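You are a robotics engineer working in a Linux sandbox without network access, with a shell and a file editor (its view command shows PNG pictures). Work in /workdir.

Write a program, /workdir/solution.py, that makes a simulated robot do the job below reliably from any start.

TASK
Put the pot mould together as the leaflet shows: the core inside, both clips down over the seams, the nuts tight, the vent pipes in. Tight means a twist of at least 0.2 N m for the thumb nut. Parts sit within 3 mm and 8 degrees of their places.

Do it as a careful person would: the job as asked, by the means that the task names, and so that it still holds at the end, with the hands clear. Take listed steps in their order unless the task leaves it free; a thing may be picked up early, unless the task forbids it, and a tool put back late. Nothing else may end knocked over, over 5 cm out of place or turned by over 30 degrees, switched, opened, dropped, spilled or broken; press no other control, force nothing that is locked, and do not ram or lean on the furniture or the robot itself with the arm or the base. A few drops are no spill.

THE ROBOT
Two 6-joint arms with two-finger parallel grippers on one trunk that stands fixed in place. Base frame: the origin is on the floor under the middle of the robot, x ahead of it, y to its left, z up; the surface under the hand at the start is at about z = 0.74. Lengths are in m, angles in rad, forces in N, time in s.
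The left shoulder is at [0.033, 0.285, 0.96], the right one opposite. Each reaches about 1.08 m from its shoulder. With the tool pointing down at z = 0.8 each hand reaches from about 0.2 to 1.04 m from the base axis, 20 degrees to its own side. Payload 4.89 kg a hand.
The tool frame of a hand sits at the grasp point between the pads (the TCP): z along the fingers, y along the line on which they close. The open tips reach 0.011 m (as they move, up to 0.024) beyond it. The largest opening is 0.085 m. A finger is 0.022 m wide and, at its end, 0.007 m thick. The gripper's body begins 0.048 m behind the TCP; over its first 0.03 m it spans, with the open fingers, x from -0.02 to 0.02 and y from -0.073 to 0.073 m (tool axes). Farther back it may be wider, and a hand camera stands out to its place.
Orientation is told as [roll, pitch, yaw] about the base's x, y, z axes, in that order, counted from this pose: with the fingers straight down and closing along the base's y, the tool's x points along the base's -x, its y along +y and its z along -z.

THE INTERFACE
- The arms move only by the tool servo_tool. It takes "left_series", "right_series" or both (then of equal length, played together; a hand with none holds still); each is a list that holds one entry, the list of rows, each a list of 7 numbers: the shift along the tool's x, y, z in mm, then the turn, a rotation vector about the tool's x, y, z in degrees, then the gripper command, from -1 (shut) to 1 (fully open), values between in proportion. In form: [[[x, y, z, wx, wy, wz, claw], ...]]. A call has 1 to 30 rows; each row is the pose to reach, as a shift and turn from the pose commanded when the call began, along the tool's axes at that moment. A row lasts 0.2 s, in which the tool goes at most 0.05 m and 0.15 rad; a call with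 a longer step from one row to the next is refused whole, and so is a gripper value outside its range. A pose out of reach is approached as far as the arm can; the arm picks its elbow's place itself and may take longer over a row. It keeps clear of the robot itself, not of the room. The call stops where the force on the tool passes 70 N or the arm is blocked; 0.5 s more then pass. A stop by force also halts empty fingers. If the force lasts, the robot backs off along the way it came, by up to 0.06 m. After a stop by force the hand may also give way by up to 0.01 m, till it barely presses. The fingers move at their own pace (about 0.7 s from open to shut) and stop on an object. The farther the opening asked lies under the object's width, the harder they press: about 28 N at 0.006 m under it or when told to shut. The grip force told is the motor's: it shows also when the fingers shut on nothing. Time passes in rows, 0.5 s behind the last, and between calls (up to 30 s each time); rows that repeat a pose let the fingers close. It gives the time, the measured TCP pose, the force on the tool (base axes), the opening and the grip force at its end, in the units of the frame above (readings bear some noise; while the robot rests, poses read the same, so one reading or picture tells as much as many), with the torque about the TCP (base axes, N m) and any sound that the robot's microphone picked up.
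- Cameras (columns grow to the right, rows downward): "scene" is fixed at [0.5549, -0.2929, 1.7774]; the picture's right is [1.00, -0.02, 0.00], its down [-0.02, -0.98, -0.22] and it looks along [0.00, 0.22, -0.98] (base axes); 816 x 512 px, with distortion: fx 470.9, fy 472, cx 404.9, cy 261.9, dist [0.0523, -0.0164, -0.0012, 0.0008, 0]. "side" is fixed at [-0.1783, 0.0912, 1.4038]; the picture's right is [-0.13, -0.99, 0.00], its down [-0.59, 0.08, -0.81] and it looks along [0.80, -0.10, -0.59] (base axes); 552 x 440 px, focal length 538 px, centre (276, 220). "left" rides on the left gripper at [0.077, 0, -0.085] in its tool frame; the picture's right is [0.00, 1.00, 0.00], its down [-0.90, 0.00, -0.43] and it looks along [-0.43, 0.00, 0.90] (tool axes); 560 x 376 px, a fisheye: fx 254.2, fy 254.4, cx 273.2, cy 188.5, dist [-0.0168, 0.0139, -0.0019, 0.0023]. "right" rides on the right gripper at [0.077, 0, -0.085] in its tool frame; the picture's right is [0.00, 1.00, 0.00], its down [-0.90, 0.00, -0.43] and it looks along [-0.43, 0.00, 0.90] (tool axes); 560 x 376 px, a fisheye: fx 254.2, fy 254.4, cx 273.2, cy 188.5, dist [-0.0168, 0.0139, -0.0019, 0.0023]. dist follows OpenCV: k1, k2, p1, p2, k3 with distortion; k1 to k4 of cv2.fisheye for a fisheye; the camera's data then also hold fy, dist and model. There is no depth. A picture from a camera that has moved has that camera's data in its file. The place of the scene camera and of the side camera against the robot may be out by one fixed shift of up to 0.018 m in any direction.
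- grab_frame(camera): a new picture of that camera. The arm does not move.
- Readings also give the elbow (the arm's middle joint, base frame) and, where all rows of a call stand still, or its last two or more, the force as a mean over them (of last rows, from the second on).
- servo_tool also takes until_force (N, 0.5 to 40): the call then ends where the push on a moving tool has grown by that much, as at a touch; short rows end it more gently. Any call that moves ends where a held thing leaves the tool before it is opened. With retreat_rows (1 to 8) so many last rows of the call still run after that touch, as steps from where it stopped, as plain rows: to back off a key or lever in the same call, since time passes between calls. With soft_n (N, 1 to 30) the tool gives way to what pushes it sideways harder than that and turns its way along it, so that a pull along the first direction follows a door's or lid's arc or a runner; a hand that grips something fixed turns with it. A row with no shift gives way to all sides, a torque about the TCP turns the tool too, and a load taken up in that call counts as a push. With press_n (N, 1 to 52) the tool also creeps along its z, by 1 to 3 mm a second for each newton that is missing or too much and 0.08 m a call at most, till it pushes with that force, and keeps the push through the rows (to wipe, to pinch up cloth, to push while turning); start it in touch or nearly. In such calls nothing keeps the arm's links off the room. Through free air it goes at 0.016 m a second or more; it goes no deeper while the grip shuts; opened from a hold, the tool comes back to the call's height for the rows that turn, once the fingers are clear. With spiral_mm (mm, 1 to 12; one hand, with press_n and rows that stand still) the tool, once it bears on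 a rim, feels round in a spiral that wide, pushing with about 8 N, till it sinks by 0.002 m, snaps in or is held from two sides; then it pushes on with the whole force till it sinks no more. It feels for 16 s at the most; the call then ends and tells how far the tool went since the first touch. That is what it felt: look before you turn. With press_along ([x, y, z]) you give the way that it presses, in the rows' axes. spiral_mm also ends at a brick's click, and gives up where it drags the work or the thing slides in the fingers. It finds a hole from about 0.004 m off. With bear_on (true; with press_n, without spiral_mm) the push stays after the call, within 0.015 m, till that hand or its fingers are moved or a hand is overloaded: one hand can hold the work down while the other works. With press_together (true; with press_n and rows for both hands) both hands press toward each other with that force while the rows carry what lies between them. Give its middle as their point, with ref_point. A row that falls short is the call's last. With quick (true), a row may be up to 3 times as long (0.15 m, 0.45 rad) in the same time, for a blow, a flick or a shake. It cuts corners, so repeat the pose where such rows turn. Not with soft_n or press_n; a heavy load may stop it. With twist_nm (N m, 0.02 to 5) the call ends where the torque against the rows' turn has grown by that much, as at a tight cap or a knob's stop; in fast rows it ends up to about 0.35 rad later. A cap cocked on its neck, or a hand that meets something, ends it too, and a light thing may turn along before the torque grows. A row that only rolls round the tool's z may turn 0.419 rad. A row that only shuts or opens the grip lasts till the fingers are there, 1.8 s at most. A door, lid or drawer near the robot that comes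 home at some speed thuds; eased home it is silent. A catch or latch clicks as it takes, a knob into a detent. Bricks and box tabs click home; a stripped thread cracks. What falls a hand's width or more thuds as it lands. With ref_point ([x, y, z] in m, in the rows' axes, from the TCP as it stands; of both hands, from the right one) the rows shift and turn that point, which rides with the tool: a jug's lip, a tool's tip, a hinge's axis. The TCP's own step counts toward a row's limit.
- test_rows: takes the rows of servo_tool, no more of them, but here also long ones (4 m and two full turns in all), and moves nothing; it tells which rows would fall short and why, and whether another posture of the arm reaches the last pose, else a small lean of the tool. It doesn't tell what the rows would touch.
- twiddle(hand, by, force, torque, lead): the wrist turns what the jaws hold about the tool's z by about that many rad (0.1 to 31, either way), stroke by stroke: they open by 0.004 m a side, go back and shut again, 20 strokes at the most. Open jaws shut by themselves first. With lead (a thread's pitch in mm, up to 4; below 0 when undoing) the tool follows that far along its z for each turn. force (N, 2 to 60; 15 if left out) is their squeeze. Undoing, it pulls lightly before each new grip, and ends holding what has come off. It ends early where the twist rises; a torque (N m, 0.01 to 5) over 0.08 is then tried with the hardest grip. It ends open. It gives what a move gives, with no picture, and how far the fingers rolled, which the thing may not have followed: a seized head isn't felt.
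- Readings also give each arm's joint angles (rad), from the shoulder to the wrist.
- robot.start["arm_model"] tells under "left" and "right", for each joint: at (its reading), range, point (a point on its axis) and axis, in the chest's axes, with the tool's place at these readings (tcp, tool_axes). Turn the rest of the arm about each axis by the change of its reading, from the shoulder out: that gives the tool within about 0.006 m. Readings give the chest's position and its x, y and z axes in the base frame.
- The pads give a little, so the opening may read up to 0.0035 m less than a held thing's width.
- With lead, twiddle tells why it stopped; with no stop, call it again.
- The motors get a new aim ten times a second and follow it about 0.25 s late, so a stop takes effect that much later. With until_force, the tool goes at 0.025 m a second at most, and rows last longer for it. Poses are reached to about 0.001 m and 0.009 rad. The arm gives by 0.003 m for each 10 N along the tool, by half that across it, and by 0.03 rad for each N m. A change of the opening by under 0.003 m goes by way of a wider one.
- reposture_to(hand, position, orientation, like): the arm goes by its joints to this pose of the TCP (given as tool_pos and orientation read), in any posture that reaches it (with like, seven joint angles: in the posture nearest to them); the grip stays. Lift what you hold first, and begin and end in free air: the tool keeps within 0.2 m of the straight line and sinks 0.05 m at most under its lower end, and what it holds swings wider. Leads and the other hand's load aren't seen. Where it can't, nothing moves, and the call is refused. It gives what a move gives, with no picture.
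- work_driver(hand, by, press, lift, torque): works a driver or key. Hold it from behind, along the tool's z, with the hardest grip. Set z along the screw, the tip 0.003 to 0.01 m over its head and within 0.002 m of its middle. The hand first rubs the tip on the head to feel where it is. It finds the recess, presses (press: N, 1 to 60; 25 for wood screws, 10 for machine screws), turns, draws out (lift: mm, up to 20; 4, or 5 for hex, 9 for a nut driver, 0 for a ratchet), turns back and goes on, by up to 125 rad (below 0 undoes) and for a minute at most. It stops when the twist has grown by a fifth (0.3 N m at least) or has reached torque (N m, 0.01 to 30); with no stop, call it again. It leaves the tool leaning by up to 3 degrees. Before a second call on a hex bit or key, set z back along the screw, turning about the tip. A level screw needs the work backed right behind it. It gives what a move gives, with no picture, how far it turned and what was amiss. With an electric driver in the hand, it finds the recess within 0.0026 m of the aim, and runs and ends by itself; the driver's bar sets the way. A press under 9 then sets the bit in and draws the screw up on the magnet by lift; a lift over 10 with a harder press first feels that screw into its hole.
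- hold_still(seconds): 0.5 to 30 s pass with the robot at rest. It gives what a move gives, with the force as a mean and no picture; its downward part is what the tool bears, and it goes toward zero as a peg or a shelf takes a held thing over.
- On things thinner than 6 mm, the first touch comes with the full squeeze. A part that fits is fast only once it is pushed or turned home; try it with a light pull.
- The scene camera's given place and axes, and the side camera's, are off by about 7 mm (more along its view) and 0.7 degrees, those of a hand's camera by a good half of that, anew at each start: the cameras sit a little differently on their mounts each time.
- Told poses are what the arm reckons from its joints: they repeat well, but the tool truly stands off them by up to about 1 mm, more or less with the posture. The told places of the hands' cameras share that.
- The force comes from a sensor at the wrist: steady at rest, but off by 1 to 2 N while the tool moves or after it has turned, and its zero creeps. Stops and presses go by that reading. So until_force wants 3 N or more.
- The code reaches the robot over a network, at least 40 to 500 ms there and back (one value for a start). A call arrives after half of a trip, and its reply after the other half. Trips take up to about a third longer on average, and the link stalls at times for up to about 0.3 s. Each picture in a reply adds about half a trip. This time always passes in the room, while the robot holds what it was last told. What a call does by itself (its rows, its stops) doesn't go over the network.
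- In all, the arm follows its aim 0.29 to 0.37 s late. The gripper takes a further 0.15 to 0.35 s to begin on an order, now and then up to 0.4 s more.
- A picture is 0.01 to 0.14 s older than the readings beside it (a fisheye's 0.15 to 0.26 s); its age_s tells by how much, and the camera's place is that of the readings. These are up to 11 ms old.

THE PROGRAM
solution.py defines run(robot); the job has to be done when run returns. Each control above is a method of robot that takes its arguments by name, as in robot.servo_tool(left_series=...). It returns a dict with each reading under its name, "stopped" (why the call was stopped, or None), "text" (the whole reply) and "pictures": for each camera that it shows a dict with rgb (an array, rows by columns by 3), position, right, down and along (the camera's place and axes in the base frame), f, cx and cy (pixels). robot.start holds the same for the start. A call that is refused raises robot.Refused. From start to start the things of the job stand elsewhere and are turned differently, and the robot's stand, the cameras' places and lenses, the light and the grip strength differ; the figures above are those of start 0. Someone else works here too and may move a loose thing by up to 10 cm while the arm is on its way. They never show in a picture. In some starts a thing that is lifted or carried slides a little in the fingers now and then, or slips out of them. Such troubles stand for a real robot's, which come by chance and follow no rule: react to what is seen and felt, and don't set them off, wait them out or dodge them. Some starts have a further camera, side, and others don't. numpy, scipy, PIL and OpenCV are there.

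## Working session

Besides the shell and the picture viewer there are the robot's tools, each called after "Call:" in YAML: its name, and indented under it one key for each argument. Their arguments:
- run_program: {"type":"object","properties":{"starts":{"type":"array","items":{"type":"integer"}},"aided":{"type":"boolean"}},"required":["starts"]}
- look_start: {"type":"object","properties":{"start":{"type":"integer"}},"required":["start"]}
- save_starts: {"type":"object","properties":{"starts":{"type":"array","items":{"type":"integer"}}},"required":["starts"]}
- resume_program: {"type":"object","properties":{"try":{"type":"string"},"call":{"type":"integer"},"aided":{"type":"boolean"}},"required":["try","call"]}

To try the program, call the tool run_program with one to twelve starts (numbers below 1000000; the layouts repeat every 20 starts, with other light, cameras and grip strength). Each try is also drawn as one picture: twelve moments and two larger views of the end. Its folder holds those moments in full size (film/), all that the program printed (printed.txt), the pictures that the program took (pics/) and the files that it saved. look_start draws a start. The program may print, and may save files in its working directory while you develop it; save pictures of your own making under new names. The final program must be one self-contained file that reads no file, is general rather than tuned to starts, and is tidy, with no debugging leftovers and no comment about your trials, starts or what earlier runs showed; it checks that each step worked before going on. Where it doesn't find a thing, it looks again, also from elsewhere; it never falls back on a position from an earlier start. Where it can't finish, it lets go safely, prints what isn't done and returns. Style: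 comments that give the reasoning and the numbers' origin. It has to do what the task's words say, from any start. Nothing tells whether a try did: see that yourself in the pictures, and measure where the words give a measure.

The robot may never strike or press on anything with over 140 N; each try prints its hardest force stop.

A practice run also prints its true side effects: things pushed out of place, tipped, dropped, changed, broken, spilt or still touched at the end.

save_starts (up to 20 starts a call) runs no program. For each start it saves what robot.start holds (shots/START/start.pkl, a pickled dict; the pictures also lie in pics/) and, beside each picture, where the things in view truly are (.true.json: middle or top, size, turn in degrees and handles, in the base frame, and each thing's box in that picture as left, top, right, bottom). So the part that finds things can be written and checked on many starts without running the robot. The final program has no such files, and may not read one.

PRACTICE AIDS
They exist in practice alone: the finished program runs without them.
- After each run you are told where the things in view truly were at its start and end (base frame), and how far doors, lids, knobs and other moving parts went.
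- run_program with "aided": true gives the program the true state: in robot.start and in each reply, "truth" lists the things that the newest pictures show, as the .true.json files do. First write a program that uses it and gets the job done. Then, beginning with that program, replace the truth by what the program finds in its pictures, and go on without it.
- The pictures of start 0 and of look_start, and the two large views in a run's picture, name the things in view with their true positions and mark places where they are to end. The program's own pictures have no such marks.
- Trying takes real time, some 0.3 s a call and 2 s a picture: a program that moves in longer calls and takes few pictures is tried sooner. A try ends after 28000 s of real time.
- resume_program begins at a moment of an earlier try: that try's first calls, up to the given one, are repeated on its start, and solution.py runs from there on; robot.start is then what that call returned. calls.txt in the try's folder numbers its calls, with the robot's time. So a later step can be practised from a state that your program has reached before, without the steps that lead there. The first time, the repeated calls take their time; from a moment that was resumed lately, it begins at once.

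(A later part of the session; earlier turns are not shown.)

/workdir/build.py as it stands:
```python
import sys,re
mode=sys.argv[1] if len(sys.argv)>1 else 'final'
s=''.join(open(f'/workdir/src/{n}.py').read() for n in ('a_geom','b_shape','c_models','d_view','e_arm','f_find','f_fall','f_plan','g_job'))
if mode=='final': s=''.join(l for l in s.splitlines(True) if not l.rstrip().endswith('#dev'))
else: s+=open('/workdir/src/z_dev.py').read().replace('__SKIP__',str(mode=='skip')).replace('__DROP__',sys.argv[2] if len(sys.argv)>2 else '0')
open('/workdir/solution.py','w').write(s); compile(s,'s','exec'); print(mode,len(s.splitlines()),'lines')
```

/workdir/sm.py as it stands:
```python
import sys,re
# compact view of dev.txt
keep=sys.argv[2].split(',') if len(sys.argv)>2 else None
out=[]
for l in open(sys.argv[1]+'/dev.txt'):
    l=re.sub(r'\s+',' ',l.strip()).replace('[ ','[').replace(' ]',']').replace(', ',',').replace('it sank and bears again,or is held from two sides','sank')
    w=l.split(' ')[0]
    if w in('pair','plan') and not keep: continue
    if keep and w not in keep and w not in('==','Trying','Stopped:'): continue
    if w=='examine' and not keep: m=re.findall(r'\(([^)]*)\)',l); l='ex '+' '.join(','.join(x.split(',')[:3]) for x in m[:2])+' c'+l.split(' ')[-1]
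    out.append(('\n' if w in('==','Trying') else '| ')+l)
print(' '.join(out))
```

```bash
cd /workdir && wc -l src/*.py && cat src/g_job.py
```

```text
   107 src/a_geom.py
   138 src/b_shape.py
    33 src/c_models.py
     7 src/c_models0.py
   151 src/d_view.py
   195 src/e_arm.py
   128 src/f_fall.py
   247 src/f_find.py
   229 src/f_plan.py
   534 src/g_job.py
    14 src/x_clip.py
    89 src/x_exp.py
    17 src/x_survey.py
    30 src/x_wig.py
    47 src/z_dev.py
  1966 total


# ---------------------------------------------------------------- the job

HIGH = TABLE + 300  # TCP height at which the hand passes over the leaflet, which is 265 mm tall
TIGHT = 0.35  # N m; the task asks for 0.2, and the wrist's reading is off by up to 0.1
PITCH = 1.25  # mm, of an M8 thread: the studs are 8 mm thick


def meet(views, things):
    """Where the rays to one thing in two pictures cross, and by how much they miss each other."""
    eyes = [place_of(view.pose) for view in views]
    rays = [unit(thing.middle() - eye) for thing, eye in zip(things, eyes)]
    lengths = np.linalg.lstsq(np.c_[rays[0], -rays[1]], eyes[1] - eyes[0], rcond=None)[0]
    first, second = (eye + ray * length for eye, ray, length in zip(eyes, rays, lengths))
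    return (first + second) / 2, norm(first - second)


class Job:
    def __init__(self, robot):
        self.robot, self.bench = robot, Bench()
        self.arms = [Arm(robot, "left"), Arm(robot, "right")]
        self.arm = None  # the one at work; the other is parked
        self.hold = None  # the part in its fingers
        self.astray = None  # where the part being worked on was last known, once it may lie anyhow
        self.upset = None  # the kind of part that last gave trouble
        self.tried = []  # poses of the tool from which it has been taken, or was to be

    # ------------------------------------------------------------ getting about

    def rise_and_go(self, *targets):
        self.arm.go(self.arm.level(self.arm.aim, HIGH - 60), *targets)

    def use(self, arm):
        """Parks the arm at work beside the table, and goes on with this one."""
        if self.arm not in (None, arm):
            self.arm.go(self.arm.level(self.arm.aim, HIGH), upright(280, self.arm.side * 600, HIGH, 0))
        self.arm = arm

    def use_for(self, place):
        """Changes arms if this place is far off, or across the trunk."""
        arm = self.arm
        if arm is None or norm(place[:2] - arm.root) > 720 or place[1] * arm.side < 150 - 0.7 * place[0]:
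            self.use(min(self.arms, key=lambda other: norm(place[:2] - other.root)))
        self.arm.claw = 1.0

    def look_down(self, place):
        """Two pictures from over the leaflet's height, 80 mm apart, keeping off the wall behind the table."""
        spot, views = self.bench.in_front(place - (50, 0, 0), 200), []
        self.use_for(spot)
        for aside in np.array([40, -40]) * math.copysign(1, self.arm.aim[1, 3] - spot[1]):
            self.rise_and_go(upright(max(spot[0], 260), spot[1] + aside, HIGH, 0))
            views.append(self.arm.look())
        _, match, count = locate(views[1], self.bench.mould(), (2, 2, 0.02))
        print("   high base", round(match, 2), count)  #dev
        if match < 0.3 and count > 600:
            self.find_base()
        self.bench.note(views[1])
        return views

    def look_round(self, place, height):
        """Four pictures of a place, from all sides. Close to its shoulder the arm can only look from higher up."""
        self.use_for(place)
        arm, views = self.arm, []
        height = max(height, self.bench.top_near(place, 170) + 45)
        for yaw in (2.2, 0.7, -0.7, -2.2):
            poses = [upright(*place[:2], height + more, arm.heading(place) + yaw) @ shift(40) for more in (0, 60, 120)]
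            way = [] if views else [arm.level(arm.aim, max(height, HIGH - 60)), arm.level(poses[0], HIGH - 60)]
            arm.go(*way, next((pose for pose in poses if arm.reaches(*way, pose)), poses[0]))
            views.append(arm.look())
            LOG("round", "core", views[-1], self.bench.base)  #dev
        # A part that lies on the mould spoils the match, but by far less than a mould that has moved.
        if norm(place[:2] - self.bench.base[:2, 3]) < 150 and self.follow_base(views[1]) < 0.2:
            self.find_base()
        return views

    # ------------------------------------------------------------ the base and the cameras

    def overview(self):
        """Looks through the fixed camera with both arms out of its way."""
        self.use(None)
        view = View(self.robot.grab_frame(camera="scene")["pictures"]["scene"])
        if self.bench.base is None:
            self.bench.base = self.base_in(view)
        if self.bench.base is not None:
            self.bench.note(view)

    def base_in(self, view):
        """The base's pose if this picture shows it. Other things' outlines score up to 0.9."""
        fitted, found = self.bench.fitted, []
        for score, guess in base_sightings(view):
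            # What is on the base may differ between its two ends.
            for pose in (guess, guess @ turn(z=math.pi))[:2 if fitted else 1]:
                bodies = [(BASE, pose)] + [(kind.shape, pose @ seat) for kind, seat in fitted]
                pose, match, count = locate(view, bodies, (4, 4, 0.04), (4, 3, 2, 1.5, 1.5))
                found.append(((score + match) * (count > 300), pose))
        score, pose = ranked(found)[-1]
        return pose if score > 0.92 else None

    def find_base(self):
        """Looks for the base from on high: first where it was, then all over the work area."""
        spots = [(x, y) for x in (560, 380) for y in (0, 170, -170)]
        for x, y in spots if self.bench.base is None else [self.bench.base[:2, 3]] + spots:
            self.rise_and_go(upright(x - 30, y, HIGH, 0))
            pose = self.base_in(self.arm.look())
            if pose is not None:
                self.bench.base = pose
                return
        raise Trouble("the mould's base is not to be seen")

    def follow_base(self, view):
        """Measures the base anew in a close picture, as it shifts a little, and tells how well it matches."""
        pose, match, count = locate(view, self.bench.mould(), (2, 2, 0.02), (6, 4, 3, 2, 1.5, 1.5))
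        print("   base", (place_of(pose) - place_of(self.bench.base))[:2], round(match, 2), count)  #dev
        match *= count > 100
        if match > 0.4:
            self.bench.base = pose
        return match

    def calibrate(self):
        """Finds how the hand's camera sits on its mount, from four views round the base."""
        arm = self.arm
        for _ in range(3):
            self.find_base()
            base, middle, views, poses = self.bench.base, place_of(self.bench.base), [], []
            for yaw, height, back in ((0.6, 220, -20), (1.9, 130, 10), (-0.6, 120, 0), (-1.9, 160, 10)):
                arm.go(upright(*middle[:2], TABLE + height, arm.heading(middle) + yaw) @ shift(-back))
                views.append(arm.look())
                poses.append(locate(views[-1], [(BASE, base)], (8, 8, 0.05), (14, 12, 10, 7, 5, 3, 2))[0])
            points = BASE.corners[::7]

            def misses(x):
                return np.concatenate([x[:6] / (0.8, 0.8, 0.8, 0.0012, 0.0012, 0.0012)] + [
                    (view.lens(carry(inv(view.told @ nudge(x[:6])) @ flat(base, x[6:]), points))
                     - view.pixels(carry(pose, points))).ravel() for view, pose in zip(views, poses)])

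            # The four separate fits give a first guess; then all edges are fitted at once.
            x = least_squares(misses, np.zeros(9), x_scale=(1, 1, 1, 0.01, 0.01, 0.01, 1, 1, 0.01)).x
            mount, base = nudge(x[:6]), flat(base, x[6:])
            x, match, _ = fit(
                lambda x: [(view, view.told @ mount @ nudge(x[:6]), [(BASE, flat(base, x[6:]))]) for view in views],
                (3, 3, 4, 0.006, 0.006, 0.006, 2, 2, 0.02), (6, 5, 4, 3, 2, 2, 1.5, 1.5))
            print("cal", arm.name, place_of(mount @ nudge(x[:6])), turn_of(mount @ nudge(x[:6])) * 1000, round(match, 2))  #dev
            if match > 0.55:
                arm.mount, self.bench.base = mount @ nudge(x[:6]), flat(base, x[6:])
                return
        raise Trouble(f"the {arm.name} camera's pictures of the base do not agree")

    # ------------------------------------------------------------ finding a part

    def leads(self, kind):
        """Places worth a look: where one was seen, where the fixed camera now sees one, then all over."""
        def known():
            while things := [thing for thing in self.bench.loose if thing.kind is kind]:
                best = max(things, key=lambda thing: thing.score)
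                self.bench.loose.remove(best)
                yield best.middle()

        if self.astray is not None:
            yield self.astray
        yield from itertools.islice(known(), 2)
        self.overview()
        yield from itertools.islice(known(), 2)
        for x, y in ((0, 0), (-200, 0), (-150, 280), (-150, -280), (100, 280), (100, -280)):
            yield place_of(self.bench.base) + (x, y, 0)

    def find(self, kind):
        """A part that is still to be fitted. One that went astray comes first, as it may lie in the way."""
        if self.astray is not None:
            self.bench.forget(kind, self.astray, 25)
            if part := self.fallen(kind, self.astray, TABLE + 200):
                return part
        for lead in self.leads(kind):
            if part := self.standing(kind, self.look_down(lead), lead):
                # From straight above a part that has landed upside down looks as if it stood.
                return self.upset is kind and self.study(kind, part.middle()) or part
            self.bench.forget(kind, lead, 300)
            x, y = self.bench.in_front(lead, 100)
            if part := self.fallen(kind, np.array([max(x, 300), y, TABLE]), HIGH):
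                return part
        raise Trouble(f"no loose {kind.name} is to be seen")

    def standing(self, kind, views, near):
        """The nearest standing part. Two pictures must agree on its height, which a drawing on the leaflet fails."""
        parts = []
        for first, second in itertools.product(*(self.bench.spot(view, kind, near, 280) for view in views)):
            point, miss = meet(views, (first, second))
            if miss < 8 and abs(point[2] - second.middle()[2]) < 22 and first.score + second.score > 1.2:
                parts.append((norm(second.middle() - near), second))
        for _, part in ranked(parts):
            self.bench.forget(kind, part.middle(), 15)
            if self.examine(part, views[1], (5, 3, 2, 1.5)) > 0.45:
                self.bench.homes.append(part.middle()[:2])
                return part
        return None

    def fallen(self, kind, near, height):
        """A part that lies anyhow, other than the known ones, as seen from round a place at this height."""
        bench, unclear = self.bench, []
        votes = Votes(kind, self.look_round(near, height), bench.bodies())
        known = [carry(pose, shape.middle) for shape, pose in bench.bodies() if shape is kind.shape]
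        for peak in votes.peaks(near, 260):
            behind = bench.behind(peak)
            if peak[0] < 180 or behind > 300 or any(norm(peak - other) < 25 for other in known):
                continue
            rough = votes.part(peak)
            # The leaflet's foot is 150 mm or more behind the base, and its black print can pass for a pipe.
            if rough and bench.rests(rough) and (rough.score > 0.7 or kind.shape is not PIPE or behind < 130):
                if part := self.study(kind, rough.middle(), rough.guesses):
                    return part
            elif peak[0] > 260 and behind < 70:  # the hand goes low on a mere hint only clear of trunk and leaflet
                unclear.append(peak)
        return next(filter(None, (self.study(kind, peak) for peak in unclear[:2])), None)

    def study(self, kind, place, guesses=()):
        """The part at this place, from close by. Its twin may lie against it, and is then noted as an obstacle."""
        bench, views = self.bench, self.look_round(place, place[2] + 120)
        part = Votes(kind, views, bench.bodies()).part(place, guesses)
        if part and bench.missing(kind) > 1:
            votes = Votes(kind, views, bench.bodies() + [part.body()])
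            bench.loose += filter(None, map(votes.part, votes.peaks(part.middle(), 2 * kind.shape.radius + 30)[:1]))
        return part

    def examine(self, part, view, reaches):
        """Fits each guess of how the part stands to the picture, and tells how well the best one matches."""
        kind, fits, screens = part.kind, [], view.screens
        view.screens = screens + [thing.body() for thing in self.bench.loose]
        for guess in part.guesses:
            pose, match, count = locate(view, [(kind.shape, guess)], (3, 3, 1e-4 if kind.is_round else 0.1), reaches)
            fits.append((-match * math.sqrt(count), (match, pose)))
        matches, part.guesses = zip(*(option for _, option in ranked(fits)))
        part.pose = part.guesses[0]
        share = colour_share([view], kind, part.pose)
        view.screens = screens
        print("   examine", part.middle(), [round(m, 2) for m in matches], round(share, 2))  #dev
        return matches[0] * (share > 0.45)

    # ------------------------------------------------------------ picking up

    def hover(self, part, tool):
        """The pose from which the hand comes along its fingers to the part, 40 mm over all that is near."""
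        top = max(self.bench.top_near(place_of(tool), 85), carry(part.pose, part.kind.shape.corners)[:, 2].max())
        return tool @ shift(z=(top + 40 - tool[2, 3]) / tool[2, 2])

    def plan(self, part):
        """The best move for a part. A fallen one may lie where only the other arm can take it."""
        bench, arms = self.bench, sorted(self.arms, key=lambda other: other is not self.arm)
        if not part.studied:
            return bench.fittings(arms, part)[0]
        for arm in arms:
            self.use(arm)
            moves = itertools.chain(bench.fittings([arm], part) if tilt_of(part.pose) < 0.35 else (),
                                    bench.rescues(arm, part) if bench.seat_of(part) is None else ())
            for move in itertools.islice(moves, 90):
                tool = move.start @ move.grip
                end = (move.rest if move.seat is None else bench.base @ move.seat) @ move.grip
                hover, lift = self.hover(part, tool), shift(z=60)
                way = arm.level(hover, HIGH - 60), hover, tool, lift @ tool, lift @ end, end, end @ shift(z=-60)
                if sum(close(tool, other, 6, 0.2) for other in self.tried) < 2 and arm.reaches(*way):
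                    print("   move", arm.name, "seat" if move.seat is not None else (place_of(move.rest), round(math.degrees(tilt_of(move.rest)))), place_of(move.grip), move.width, "leans", round(math.degrees(tilt_of(tool @ DOWN))), round(math.degrees(tilt_of(end @ DOWN))))  #dev
                    return move
        self.tried = []
        bench.loose.append(part)
        raise Trouble(f"the {part.kind.name} lies where the fingers cannot take it")

    def approach(self, part):
        """Brings the open hand over the part, makes sure that it is there, and returns the move to make."""
        for _ in range(3):
            move = self.plan(part)
            arm, hover = move.arm, self.hover(part, move.start @ move.grip)
            if arm is self.arm and close(hover, arm.aim, 15, 0.4) and not part.studied:
                break
            self.use(arm)
            arm.claw = claw_for(move.width + OPEN)
            if norm((hover - arm.aim)[:2, 3]) > 15 or part.studied:
                self.rise_and_go(arm.level(hover, HIGH - 60), hover)
            else:
                arm.go(hover)
            if part.studied:
                break
            if self.examine(part, arm.look(), (8, 5, 3, 2, 1.5, 1.5)) < 0.62:
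                raise Trouble(f"the {part.kind.name} does not stand as it seemed to")
        return move

    def pick(self, part, move):
        """Takes hold of the part and measures how it sits in the fingers."""
        arm, kind = self.arm, part.kind
        part.pose = move.start
        tool = move.start @ move.grip @ shift(y=-arm.off_centre)
        arm.go(self.hover(part, tool))
        self.tried.append(tool)
        if arm.touch(tool, 6):
            if not close(arm.aim, tool, 2.5, 0.05):
                raise Trouble(f"the fingers met something on their way to the {kind.name}")
            arm.go(shift(z=1) @ arm.aim)
        arm.grip(0)
        if abs(arm.width() - move.width) > 3.5:
            raise Trouble(f"the fingers did not close on the {kind.name}")
        view = arm.look()
        part.pose = locate(view, [part.body()], (1, 1, 0.02), (4, 3, 2, 1.5))[0]
        self.hold = Hold(view, part, arm.width())
        if not part.studied:
            arm.off_centre = carry(self.hold.pose, place_of(move.grip))[1]
        print("   held", place_of(self.hold.pose), "w", round(arm.width(), 1))  #dev
        LOG("shut", kind.name, view, self.hold.pose)  #dev

    def holding(self):
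        return self.hold is not None and abs(self.arm.width() - self.hold.width) < 4

    def travel(self, target):
        load = carry(self.hold.pose, self.hold.part.kind.shape.outside[::3])
        self.arm.go(*self.bench.route(self.arm, target, load), step=20, halts=False)

    def let_go(self):
        """Opens the fingers and draws them back; the part is then to be looked for where they were."""
        arm, hold = self.arm, self.hold
        if hold:
            self.hold, self.astray = None, carry(arm.aim @ hold.pose, hold.part.kind.shape.middle)
        arm.grip((hold.width if hold else arm.width()) + OPEN)
        arm.go(arm.aim @ shift(z=-60), step=20)

    def set_down(self, rest):
        """Lowers the part to this pose by feel."""
        arm, tool = self.arm, rest @ inv(self.hold.pose)
        self.travel(tool)
        met = arm.touch(shift(z=-12) @ tool, 4)
        if met and self.hold.part.kind.shape is PIPE and tilt_of(rest) < 0.3 and arm.aim[2, 3] > tool[2, 3] + 3:
            arm.press(8, spiral_mm=4)  # it has missed its hole in the rack

    # ------------------------------------------------------------ fitting

    def goal(self, seat):
        """The tool's pose with the part in its seat. Pipes go by the plate, which has play on the studs."""
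        if self.hold.part.kind.shape is PIPE:
            plate = next(pose for kind, pose in self.bench.fitted if kind.shape is PLATE)
            seat = shift(*plate[:2, 3]) @ turn(z=wrap(2 * yaw_of(plate)) / 2) @ seat
        return self.bench.base @ seat @ inv(self.hold.pose)

    def sight(self, wary):
        """Measures the held part and the mould in one picture. False if the mould is not where it was."""
        kind, view = self.hold.part.kind, self.arm.look()
        if not self.holding():
            raise Trouble(f"the {kind.name} slipped out of the fingers")
        # A black pipe shows too little against dark things to be doubted for that.
        if not self.hold.follow(view) and wary and kind.shape is not PIPE:
            raise Trouble(f"the {kind.name} has shifted in the fingers")
        LOG("hover", kind.name, view, self.hold.pose)  #dev
        view.screens.append((kind.shape, view.tool @ self.hold.pose))
        return self.follow_base(view) > 0.4

    def insert(self, seat, wary):
        """Brings the part over its seat and lowers it till it stands there."""
        arm, kind = self.arm, self.hold.part.kind
        rest = THREAD if kind.shape is NUT else 0
        depth = kind.entry - seat[2, 3]
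        self.travel(self.goal(seat))
        for _ in range(4):
            if not self.sight(wary):
                self.find_base()
                arm.go(at_height(self.goal(seat), HIGH - 60))
                self.travel(self.goal(seat))
                continue
            above = max(arm.aim[2, 3], self.goal(seat)[2, 3] + depth + 12)
            if arm.aim[2, 3] > self.goal(seat)[2, 3] + depth + 34:
                # A second look from nearer halves the error.
                arm.go(at_height(self.goal(seat), arm.aim[2, 3]))
                if arm.touch(shift(z=depth + 10) @ self.goal(seat), 6):
                    arm.go(at_height(arm.aim, above))
                    continue
                self.sight(wary)
            goal = shift(z=rest) @ self.goal(seat)
            arm.go(at_height(goal, max(arm.aim[2, 3], goal[2, 3] + depth - rest + 5)))
            if self.lower(goal):
                return
            arm.go(at_height(arm.aim, above), step=10)
        raise Trouble(f"the {kind.name} does not go into its place")

    def lower(self, goal):
        """Lowers the part by feel till the tool is at this pose. False if it finds no way in."""
        arm, kind = self.arm, self.hold.part.kind
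        limit = SEAM if kind.shape is CLIP else 2.5

        def short():
            return arm.pose()[2, 3] - goal[2, 3]

        def aside():
            return norm((arm.pose() - goal)[:2, 3])

        arm.touch(shift(z=-3) @ goal, 6)
        print("   down", place_of(arm.pose()) - place_of(goal))  #dev
        # A half meets up to three things in turn: the stud's top, its shoulder, the other half.
        for _ in range(3):
            if short() > limit and aside() < 4:
                arm.press(10, spiral_mm=3.5)
                print("   spiral", place_of(arm.pose()) - place_of(goal))  #dev
        if kind.shape is CLIP and short() < limit:
            # From here on it is only pushed: it may be wedged, and a pull would lift both halves.
            arm.touch(at_height(goal, arm.aim[2, 3] + 0.5), 8)
            arm.press(10 if short() < 2.5 else 25)
            print("   press", place_of(arm.pose()) - place_of(goal))  #dev
            return True
        if short() > limit or aside() > 4.5:
            return False
        if kind.shape is not NUT:
            arm.press(10)
            print("   press", place_of(arm.pose()) - place_of(goal))  #dev
        if kind.shape is HALF:
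            # The play on the stud is taken up: outward to leave room for the second half, which closes the seam.
            outward = (arm.aim @ self.hold.pose)[:3, 0]
            arm.touch(shift(*outward * (1.5 if self.bench.missing(kind) > 1 else -1) + 0.5 * Z) @ arm.aim, 8)
        return short() > -4

    def tighten(self, again):
        """Runs the nut down its stud till the twist at the wrist has risen to TIGHT."""
        arm = self.arm
        if SKIP_NUTS: return  #dev
        if again:  # half a turn back frees a thread that has started askew
            arm.reply = self.robot.twiddle(hand=arm.name, by=-math.pi, force=15, lead=-PITCH)
        for _ in range(6):
            arm.reply = self.robot.twiddle(hand=arm.name, by=31, force=15, torque=TIGHT, lead=PITCH)
            arm.aim = arm.pose()
            print("   twiddle", place_of(arm.aim), arm.reply["stopped"], [l for l in arm.reply["text"].split("\n") if "roll" in l or "strokes" in l])  #dev
            if "rose to the torque" in arm.reply["text"]:
                return
        raise Trouble("the nut does not get tight")

    def confirm(self, kind, seat):
        """Checks in a picture that the part has stayed in its seat."""
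        bench, view = self.bench, self.arm.look()
        view.screens.append((kind.shape, bench.base @ seat))
        self.follow_base(view)
        view.screens[-1:] = bench.mould()
        if SKIP_NUTS and kind.shape is NUT: seat = shift(z=THREAD) @ seat  #dev
        x, match, _ = fit(
            lambda x: [(view, view.pose, [(kind.shape, bench.base @ seat @ nudge((*x[:3], 0, 0, x[3])))])],
            (1, 1, 0.5, 1e-4 if kind.is_round else 0.03))
        pose = seat @ nudge((*x[:2], 0, 0, 0, x[3]))
        share = colour_share([view], kind, bench.base @ pose)
        print("   after", x, round(match, 2), round(share, 2))  #dev
        LOG("after", kind.name, view, bench.base @ pose)  #dev
        if match < 0.5 or share < 0.4 or norm(x[:3]) > 3:
            raise Trouble(f"the {kind.name} does not seem to be in its place")
        bench.fitted.append((kind, pose))

    def attempt(self, kind, wary):
        """Finds a part and moves it: into its seat (True), or to where it can be taken better."""
        part = self.find(kind)
        self.astray = part.middle()
        seat = self.bench.seat_of(part)
        if seat is not None and kind.shape is not NUT and kind.same(inv(self.bench.base) @ part.pose, seat, *SEATED):
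            self.bench.fitted.append((kind, seat))
            return True
        move = self.approach(part)
        self.pick(part, move)
        if seat is None:
            # A fallen part may be caught under something; none weighs over 2 N.
            if part.studied and self.arm.touch(shift(z=15) @ self.arm.aim, 8):
                self.let_go()
                raise Trouble(f"the {kind.name} is stuck")
            if move.seat is None:
                self.set_down(move.rest)
                self.let_go()
                return False
            self.insert(move.seat, wary)
        elif kind.shape is CLIP:
            self.lower(self.goal(seat))
        if kind.shape is NUT:
            self.tighten(again=seat is not None)
        self.let_go()
        self.confirm(kind, move.seat if seat is None else seat)
        return True

    def recover(self):
        """Sets a part that is still held down where it came from, opens and backs off."""
        with contextlib.suppress(Trouble):
            if self.holding():
                self.set_down(self.hold.part.pose)
        with contextlib.suppress(Trouble):
            if self.hold or self.arm and self.arm.aim[2, 3] < HIGH - 70:
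                self.let_go()

    def fit_part(self, kind, astray=None):
        self.astray, self.tried = astray, []
        for count in range(12):
            print("==", kind.name, "t", round(max(a.reply["time"] for a in self.arms)))  #dev
            try:
                if self.attempt(kind, wary=count % 3 < 2):
                    return
            except Trouble as trouble:
                print(f"Trying again: {trouble}.")
                self.recover()
            self.upset = kind
        raise Trouble(f"a {kind.name} could not be fitted")

    def check_pipes(self):
        """The pipes only stand in their holes, so they are looked at once more, and put back if need be."""
        bench = self.bench
        views = self.look_round(place_of(bench.base), TABLE + 200)
        for kind, pose in bench.fitted[-2:]:
            others = [body for body in bench.mould() if body[0] is not PIPE]
            print("   audit", round(colour_share(views, kind, bench.base @ pose, others), 2))  #dev
            if colour_share(views, kind, bench.base @ pose, others) < 0.6:
                bench.fitted = [entry for entry in bench.fitted if entry[1] is not pose]
                self.fit_part(kind, place_of(bench.base @ pose))

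    def do(self):
        for arm in self.arms:
            self.use(arm)
        self.overview()
        unseen = self.bench.base is None
        for arm in self.arms[::-1]:
            self.use(arm)
            self.calibrate()
        if unseen:
            self.overview()
        for kind in STEPS:
            for _ in range(kind.count):
                self.fit_part(kind)
        self.check_pipes()


def run(robot):
    job = Job(robot)
    try:
        job.do()
    except (Trouble, robot.Refused) as trouble:
        missing = ", ".join(kind.name for kind in filter(job.bench.missing, STEPS))
        print(f"Stopped: {trouble}. Not done: {missing or 'the last check'}.")
    try:
        if job.hold:
            job.recover()
        job.use(None)
    except (Trouble, robot.Refused) as trouble:
        print(f"The arm could not be parked: {trouble}.")
```

```bash
cd /workdir && for s in 83 84 85 88 97; do echo "--- $s"; python3 sm.py runs/022_start$s INJECT,spiral | cut -c1-260; done
```

```text
--- 83

== core t 68 
== half t 110 | spiral [1.1 -0.4 -0.1] 
== half t 153 
== clip t 197 
== clip t 241 
== plate t 284 
== nut t 327 | INJECT 0.57 [128.8 -4.6 32.4] 
Trying again: injected drop. 
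== nut t 353 
== nut t 433 
== pipe t 494 
== pipe t 533
--- 84

== core t 78 | INJECT 0.64 [28.3 121. 38.] 
Trying again: injected drop. 
== core t 113 
== half t 198 | INJECT 0.89 [-21.5 38.3 106.7] 
Trying again: injected drop. 
== half t 231 
== half t 321 
Trying again: the fingers did not close on the half. 
== half t 367 
== clip t 467 
== clip t 509 
== plate t 550 | INJECT 0.56 [52.2 -84.2 88.1] 
Trying again: injected drop. 
== plate t 590 
== plate t 686 | spiral [-0.1 1.3 0.4] 
== nut t 804 
== nut t 846 | INJECT 0.87 [-70.6 -14.9 106.8] 
Trying again: injected drop. 
== nut t 883 
== pipe t 979 | spiral [-0.6 -2.7 -0.5] 
== pipe t 1031
--- 85

== core t 67 
== half t 111 | INJECT 0.56 [65.8 129.6 73.1] 
Trying again: injected drop. 
== half t 141 | spiral [0.1 -1.5 -0.3] 
== half t 224 | spiral [-0.8 0.3 -0.5] 
== clip t 294 | INJECT 0.37 [134.3 204.6 24.2] 
Trying again: injected drop. 
== clip t 321 
== clip t 400 | INJECT 0.66 [92.1 -68.8 37.9] 
Trying again: injected drop. 
== clip t 449 
== clip t 521 
== plate t 610 | spiral [-1.4 0.4 -0.4] 
== nut t 664 
== nut t 703 | INJECT 0.68 [-33.1 116.8 43.9] 
Trying again: injected drop. 
== nut t 738 
== nut t 815 
== pipe t 899 | INJECT 0.46 [-46.5 103.8 44.] 
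Trying again: injected drop. 
== pipe t 926 
Trying again: the fingers met something on their way to the pipe. 
== pipe t 1006 
Trying again: the fingers met something on their way to the pipe. 
== pipe t 1086 
== pipe t 1197 
== pipe t 1288
--- 88

== core t 76 
== half t 124 
Trying again: the half does not stand as it seemed to. 
== half t 142 
== half t 246 | spiral [1.6 -1.6 0.2] 
== clip t 328 
== clip t 376 | INJECT 0.88 [63.6 -62.3 65.8] 
Trying again: injected drop. 
== clip t 417 | spiral [0.5 -1.1 0.3] 
== plate t 516 | spiral [-0.7 -0.9 -0.] 
== nut t 570 
== nut t 611 
== pipe t 653 
== pipe t 704
--- 97

== core t 72 
== half t 122 | spiral [0.8 -0.4 -0.2] 
== half t 174 | INJECT 0.86 [-20. 33.2 106.8] 
Trying again: injected drop. 
== half t 209 
== clip t 289 | INJECT 0.98 [4. 66.4 87.9] 
Trying again: injected drop. 
== clip t 320 
== clip t 399 
== clip t 479 
== plate t 543 | spiral [-0.4 -0.7 4.7] | spiral [-0.3 0.8 -0.1] 
== nut t 613 
== nut t 709 | INJECT 0.46 [-6.5 135.5 33.4] 
Trying again: injected drop. 
== nut t 873 
== pipe t 971 
== pipe t 1022
```

```bash
cd /workdir && cat src/z_dev.py && cat src/e_arm.py
```

```text
import pickle
np.set_printoptions(precision=1, suppress=True, linewidth=200, legacy="1.25")
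SKIP_NUTS = __SKIP__
TRUTH = []
def LOG(stage, name, view, pose):
    with open("log.pkl", "ab") as f:
        pickle.dump(dict(stage=stage, name=name, rgb=view.rgb, cam=view.pose, tool=view.tool, pose=pose, lens=(view.focal, view.centre, view.dist), truth=TRUTH[-1] if TRUTH else None, n=len(TRUTH)), f)
DROP = __DROP__
if DROP:
    _insert, _fit_part, _state = Job.insert, Job.fit_part, {}
    def fit_part(self, *a):
        _state.setdefault("dice", np.random.default_rng(int(abs(self.bench.base[:2, 3].sum()) * 1000)))
        _state["due"] = _state["dice"].random() < DROP
        _fit_part(self, *a)
    def insert(self, seat, wary):
        if _state["due"]:
            _state["due"] = False
            path = self.bench.route(self.arm, self.goal(seat), carry(self.hold.pose, self.hold.part.kind.shape.outside[::3]))
            f = _state["dice"].uniform(0.35, 1)
            n = max(2, int(len(path) * f))
            self.arm.go(*path[:n], step=20, halts=False)
            print("   INJECT", round(f, 2), place_of(inv(self.bench.base) @ self.arm.aim @ self.hold.pose))
            self.arm.grip(self.hold.width + 8)
            self.arm.play([self.arm.aim] * 4)
            raise Trouble("injected drop")
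        _insert(self, seat, wary)
    Job.insert, Job.fit_part = insert, fit_part
_run = run
def run(robot):
    class Spy:
        start, Refused = robot.start, robot.Refused
        def __getattr__(self, name):
            def call(**k):
                d = getattr(robot, name)(**k)
                if name == "grab_frame": TRUTH.append(d.get("truth"))
                elif name == "test_rows" and "every row" not in d["text"]: print("   rows", d["text"][17:110])
                elif name == "servo_tool" and "short by" in d["text"]: print("   short", [l[:160] for l in d["text"].split("\n") if "short by" in l])
                return d
            return call
    import sys, traceback
    out = sys.stdout; sys.stdout = open("dev.txt", "w", buffering=1)
    try: _run(Spy())
    except Exception: traceback.print_exc(file=sys.stdout)
    sys.stdout = out
    print("".join(l for l in open("dev.txt") if not l.startswith(("  ", "==", "cal")) and "injected" not in l)[-500:])
# ---------------------------------------------------------------- arms

DOWN = turn(y=math.pi)  # the tool with its fingers straight down and no yaw
WRIST = 2.85  # the last joint turns 3.05 rad either way; the rest is margin


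class Trouble(Exception):
    """A step did not work; it may be tried again."""


def upright(x, y, z, yaw):
    return shift(x, y, z) @ turn(z=yaw) @ DOWN


def claw_for(width):
    return float(np.clip(width / 42.5 - 1, -1, 1))


def tip_reach(width):
    """How far the tips stand beyond the TCP: they swing on 57 mm links, from 24 mm to 11 mm."""
    return math.sqrt(57 ** 2 - (width / 2 - 5.5) ** 2) - 33


def finger_boxes(width):
    """The fingers as boxes (low corner, high corner) in the tool's frame, from the tips up."""
    tip, gap = tip_reach(width), width / 2
    boxes = [((-11, gap, tip - 14), (11, gap + 8, tip)),
             ((-11, gap, tip - 38), (11, gap + 15, tip - 14)),
             ((-19, max(gap - 4, 4), -78), (19, 52 + gap / 2, tip - 38))]
    return np.vstack([boxes, [((low[0], -high[1], low[2]), (high[0], -low[1], high[2])) for low, high in boxes]])


def hand_boxes(width):
    return np.vstack([finger_boxes(width), [((-20, -40, -78), (20, 40, -48)),  # palm
                                            ((-42, -42, -260), (42, 42, -75)),  # body
                                            ((40, -16, -112), (95, 16, -68)),  # camera
                                            ((-68, -18, -135), (-40, 18, -90))]])  # plug at the back


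def points_in(boxes, count=2):
    """So many points along each side of the boxes: with two, their corners."""
    steps = np.indices((count,) * 3).reshape(3, -1).T / (count - 1)
    return (boxes[:, :1] + steps * (boxes[:, 1:] - boxes[:, :1])).reshape(-1, 3)


def room_for(tool, width, points):
    """How far the hand stays from these points as it comes along its fingers; below zero it hits them."""
    near = (points - tool[:3, 3]) @ tool[:3, :3]
    x, y, z = near[(np.abs(near[:, 0]) < 110) & (np.abs(near[:, 1]) < 90) & (near[:, 2] < 35)].T
    low, high = hand_boxes(width).transpose(1, 2, 0)[..., None]
    return np.max([low[0] - x, x - high[0], low[1] - y, y - high[1], z - high[2]], 0).min(initial=10)


class Box:
    """A box as a screen in front of a camera."""

    def __init__(self, low, high):
        self.low, self.high = low, high

    def hides(self, points, eye):
        with np.errstate(divide="ignore", invalid="ignore"):
            ends = np.stack([self.low - points, self.high - points]) / (eye - points)
        return np.maximum(np.nanmax(ends.min(0), axis=1), 0) < np.minimum(np.nanmin(ends.max(0), axis=1), 1)


class Arm:
    def __init__(self, robot, name):
        self.robot, self.name = robot, name
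        self.side = 1 if name == "left" else -1
        self.reply = robot.start
        self.aim = self.pose()  # the commanded pose, from which rows count
        self.claw = 1.0
        self.lens_on_tool = inv(self.aim) @ View(robot.start["pictures"][name]).told
        self.mount = np.eye(4)  # the camera's true pose, from its told one
        self.off_centre = 0.0  # where along the tool's y the fingers were last seen to meet
        self.root = np.array(robot.start["arm_model"][name]["point"][0][:2]) * 1000

    def read(self, what):
        return np.array(self.reply[f"{self.name}_{what}"], float)

    def pose(self):
        pose = shift(*self.read("tool_pos") * 1000)
        pose[:3, :3] = Rotation.from_euler("xyz", self.read("orientation")).as_matrix()
        return pose @ DOWN

    def width(self):
        return float(self.read("gripper_width")) * 1000

    def heading(self, place):
        """The yaw at which the wrist is in the middle of its range; it sits 133 mm beside the arm."""
        x, y = place[:2] - self.root
        return math.atan2(y, x) + self.side * math.asin(min(1, 133 / math.hypot(x, y)))

    def angles(self, pose):
        """A pose's lean (about the level axes, as yawed) and its yaw within the wrist's range."""
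        turned = pose @ DOWN
        z, w = Rotation.from_matrix(turned[:3, :3]).as_quat()[2:]
        heading = self.heading(place_of(pose))
        yaw = heading + wrap(2 * math.atan2(z, w) - heading)
        return np.r_[turn_of(turn(z=-yaw) @ turned)[:2], yaw]

    def level(self, pose, height):
        """The hand pointing straight down over this pose, at this height at least."""
        return upright(*pose[:2, 3], max(pose[2, 3], height), self.angles(pose)[2])

    def wrist(self, pose):
        return self.angles(pose)[2] - self.heading(place_of(pose))

    def housings(self, pose):
        """The middles of the wrist's three joint housings, by the arm's model; their radius is 60 mm."""
        heading = self.heading(place_of(pose))
        leftward = np.array([-math.sin(heading), math.cos(heading), 0])
        last = carry(pose, (0, 0, -242))
        middle = last + 100 * unit(np.cross(leftward, pose[:3, 2]))
        return np.array([last, middle, middle + 127 * self.side * leftward])

    def line(self, start, end, step):
        """Poses from one to the other, never turning through the wrist's end stop."""
        a, b = (np.r_[place_of(pose), self.angles(pose)] for pose in (start, end))
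        count = int(max(norm((b - a)[:3]) / step, (norm((b - a)[3:5]) + abs((b - a)[5])) / 0.14)) + 1
        return [shift(*p[:3]) @ turn(z=p[5]) @ turn(*p[3:5]) @ DOWN for p in np.linspace(a, b, count + 1)[1:]]

    def series(self, poses):
        """The poses as rows. Past half a turn a rotation vector grows on, where it would flip."""
        rows, last = [], np.zeros(3)
        for step in inv(self.aim) @ np.array(poses):
            last = min((turn_of(step), turn_of(step) - math.tau * unit(turn_of(step))), key=lambda v: norm(v - last))
            rows.append([*map(float, place_of(step)), *map(float, np.degrees(last)), self.claw])
        return {f"{self.name}_series": [rows]}

    def reaches(self, *targets):
        poses = [self.aim]
        for target in targets:
            line = self.line(poses[-1], target, 200)
            poses += line[::-(len(line) // 4 + 1)][::-1]
        try:
            return "every row is in reach" in self.robot.test_rows(**self.series(poses[1:]))["text"]
        except self.robot.Refused:
            return False

    def play(self, poses, **options):
        """Runs through these poses. Returns why it stopped, if it did."""
        while poses:
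            count = next((k for k, pose in enumerate(poses[:30]) if not close(pose, self.aim, math.inf, 3)), 30)
            batch, poses = poses[:count], poses[count:]
            self.reply = self.robot.servo_tool(**self.series(batch), **options)
            lag = inv(batch[-1]) @ self.pose()
            slack = 4 if poses else 1  # in mid-way the arm has not settled when a call returns
            if self.reply["stopped"] or not close(lag, np.eye(4), 2.5 * slack, 0.02 * slack):
                self.aim = self.pose()
                if "left the tool" in (self.reply["stopped"] or ""):
                    raise Trouble("the part slipped out of the fingers")
                return self.reply["stopped"] or "it fell short"
            # Joints stick by a fraction of a millimetre either way, so one reading tells only a
            # little about where the commanded pose is.
            self.aim = batch[-1] @ nudge((0 if poses else 0.3) * np.r_[place_of(lag), turn_of(lag)])
        return None

    def go(self, *targets, step=35, halts=True):
        """Through free air, by way of these poses. Halting at each keeps it from cutting corners."""
        for _ in range(3):
            poses = [self.aim]
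            for target in targets:
                if not close(target, poses[-1], 0.05, 1e-3):
                    upward = bool(target[2, 3] > poses[-1][2, 3] + 5)
                    poses += self.line(poses[-1], target, step) + [target] * (halts or upward)
            why = self.play(poses[1:] + [targets[-1]] * (not halts or len(poses) == 1))
            if not why:
                return
            if self.reply["stopped"] or norm(place_of(self.aim) - place_of(targets[-1])) > 10:
                break
            targets = targets[-1:]
        raise Trouble(f"the {self.name} hand did not arrive: {why}")

    def touch(self, target, force):
        """Goes gently toward a pose; True if it met something on the way."""
        return bool(self.play(self.line(self.aim, target, 5) + [target], until_force=force))

    def press(self, force, **options):
        """Pushes straight down and eases off again: each newton has taken the commanded pose 0.42 mm deeper."""
        down = [float(v) for v in -self.aim[2, :3]]
        self.play([self.aim] * 3, press_n=force, press_along=down, **options)
        self.aim = shift(z=-0.42 * max(0, self.read("force")[2])) @ self.pose()
        self.play([self.pose()] * 2)

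    def grip(self, width):
        self.claw = claw_for(width)
        self.play([self.aim])

    def look(self):
        view = View(self.robot.grab_frame(camera=self.name)["pictures"][self.name], self.mount)
        view.tool, view.opening = view.told @ inv(self.lens_on_tool), self.width()
        view.screens = [(Box(low - (1, 0, 1), high + (1, 0, 1)), view.tool)
                        for low, high in finger_boxes(self.width())]
        return view
```

```bash
cd /workdir && grep -n -B3 -A2 "short \[" runs/022_start86/dev.txt | cut -c1-300 | head -70; grep -n -B12 -A3 "met something" runs/022_start85/dev.txt | cut -c1-220 | head -80
```

```text
158-   base [-0.6 -0.2] 0.75 2265
159-   peak [ 623.9 -266.3  782. ] 0.1
160-   lies [(2.13, 0.47, 94), (1.79, 0.41, 100), (1.38, 0.33, 91)] [ 629.8 -268.2  779.8]
161:   short ['right hand out of reach, approached as far as the arm can: row 15 (row 15: joint 3 at its end (1 is at the shoulder); short by 0.016 m and 0.105 rad)']
162-Trying again: the right hand did not arrive: it fell short.
163-== nut t 972
--
266-   base [-0.5  0. ] 0.74 2264
267-   peak [ 623.9 -266.3  778. ] 0.11
268-   lies [(1.82, 0.4, 107), (1.53, 0.37, 92), (1.43, 0.32, 66)] [ 629.3 -270.   778.7]
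269:   short ['right hand out of reach, approached as far as the arm can: row 15 (row 15: joint 3 at its end (1 is at the shoulder); short by 0.016 m and 0.105 rad)']
270-Trying again: the right hand did not arrive: it fell short.
271-== nut t 2124
272-   base [0.4 0.2] 0.8 1825
273-   high base 0.8 2025
274-   base [-0.5 -0.3] 0.73 2267
275:   short ['right hand out of reach, approached as far as the arm can: row 14 (row 14: joint 3 at its end (1 is at the shoulder); short by 0.021 m and 0.14 rad)']
276-Trying again: the right hand did not arrive: it fell short.
277-== nut t 2182
--
281-   peak [ 623.9 -266.3  782. ] 0.1
282-   lies [(1.74, 0.39, 105), (1.54, 0.35, 67), (1.4, 0.34, 83)] [ 628.9 -269.1  780.3]
283-   high base 0.76 2029
284:   short ['right hand out of reach, approached as far as the arm can: row 22 (row 22: joint 3 at its end (1 is at the shoulder); short by 0.011 m and 0.0 rad)']
285-Trying again: the right hand did not arrive: it fell short.
286-== nut t 2284
--
335-   peak [ 623.9 -266.3  782. ] 0.12
336-   lies [(2.21, 0.49, 93), (1.23, 0.3, 83), (1.17, 0.26, 84)] [ 630.2 -269.   781.1]
337-   lies [(1.18, 0.24, 68), (1.13, 0.27, 96), (0.78, 0.15, 111)] [ 620.5 -257.   767.7]
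338:   short ['right hand out of reach, approached as far as the arm can: row 20 (row 20: joint 3 at its end (1 is at the shoulder); short by 0.016 m and 0.122 rad)']
339-Trying again: the right hand did not arrive: it fell short.
340-== nut t 2856
341-   base [0.5 0. ] 0.82 1836
342-   high base 0.8 2026
343-   base [-0.7 -0. ] 0.72 2265
344:   short ['right hand out of reach, approached as far as the arm can: row 15 (row 15: joint 3 at its end (1 is at the shoulder); short by 0.016 m and 0.105 rad)']
345-Trying again: the right hand did not arrive: it fell short.
346-== nut t 2910
190-   peak [579.7 -81.8 746. ] 0.31
191-   peak [807.7 166.2 774. ] 0.63
192-   peak [779.7  46.2 754. ] 0.27
193-   lies [(4.36, 0.91, 90), (3.68, 0.82, 90)] [564.4 -57.4 745.9]
194-   base [0.5 0.2] 0.76 1655
195-   lies [(4.57, 0.92, 90), (4.51, 0.92, 90), (3.77, 0.82, 90)] [564.4 -57.3 746.4]
196-   peak [620.2 -13.5 774. ] 0.52
197-   peak [640.2 -45.5 766. ] 0.17
198-   lies [(0.87, 0.26, 150), (0.82, 0.27, 29)] [618.4  -6.6 784.6]
199-   rows all short: row 5, 6, 7 (row 5: joint 3 at its end (1 is at the shoulder); short by 0.009 m an
200-   rows all short: row 5, 6, 7 (row 5: joint 3 at its end (1 is at the shoulder); short by 0.009 m an
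201-   move left seat [22.2  0.  35.6] 11.6 leans 30 60
202:Trying again: the fingers met something on their way to the pipe.
203-== pipe t 1006
204-   base [-0.4 -0.1] 0.81 1797
205-   peak [564.4 -57.3 750. ] 0.85
--
207-   peak [780.4  46.7 754. ] 0.32
208-   peak [620.4  -5.3 782. ] 0.16
209-   peak [576.4 -93.3 746. ] 0.14
210-   lies [(4.52, 0.91, 90), (3.64, 0.8, 90)] [564.4 -57.5 745.8]
211-   base [ 0.2 -0.2] 0.78 1651
212-   lies [(4.53, 0.92, 90), (4.5, 0.91, 90), (3.8, 0.83, 90)] [564.4 -57.4 746.4]
213-   peak [620.2 -13.6 774. ] 0.5
214-   peak [640.2 -45.6 762. ] 0.17
215-   lies [(0.86, 0.28, 3), (0.83, 0.26, 175), (0.81, 0.26, 151)] [617.2  -1.4 784.6]
216-   rows all short: row 5, 6, 7 (row 5: joint 3 at its end (1 is at the shoulder); short by 0.006 m an
217-   rows all short: row 5, 6, 7 (row 5: joint 3 at its end (1 is at the shoulder); short by 0.006 m an
218-   move left seat [22.2  0.  35.6] 11.6 leans 30 60
219:Trying again: the fingers met something on their way to the pipe.
220-== pipe t 1086
221-   base [-0.1  0.4] 0.81 1803
222-   peak [564.4 -57.4 746. ] 0.84
```

```bash
cd /workdir && python3 build.py final && python3 lint.py; wc -l solution.py; cp solution.py final_v1.py; cp -r src src_v3
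```

```text
final 1737 lines
['print(f"Trying again: {trouble}.")', 'print(f"Stopped: {trouble}. Not done: {missing or \'the last check\'}.")', 'print(f"The arm could not be parked: {trouble}.")']
1737 solution.py
```

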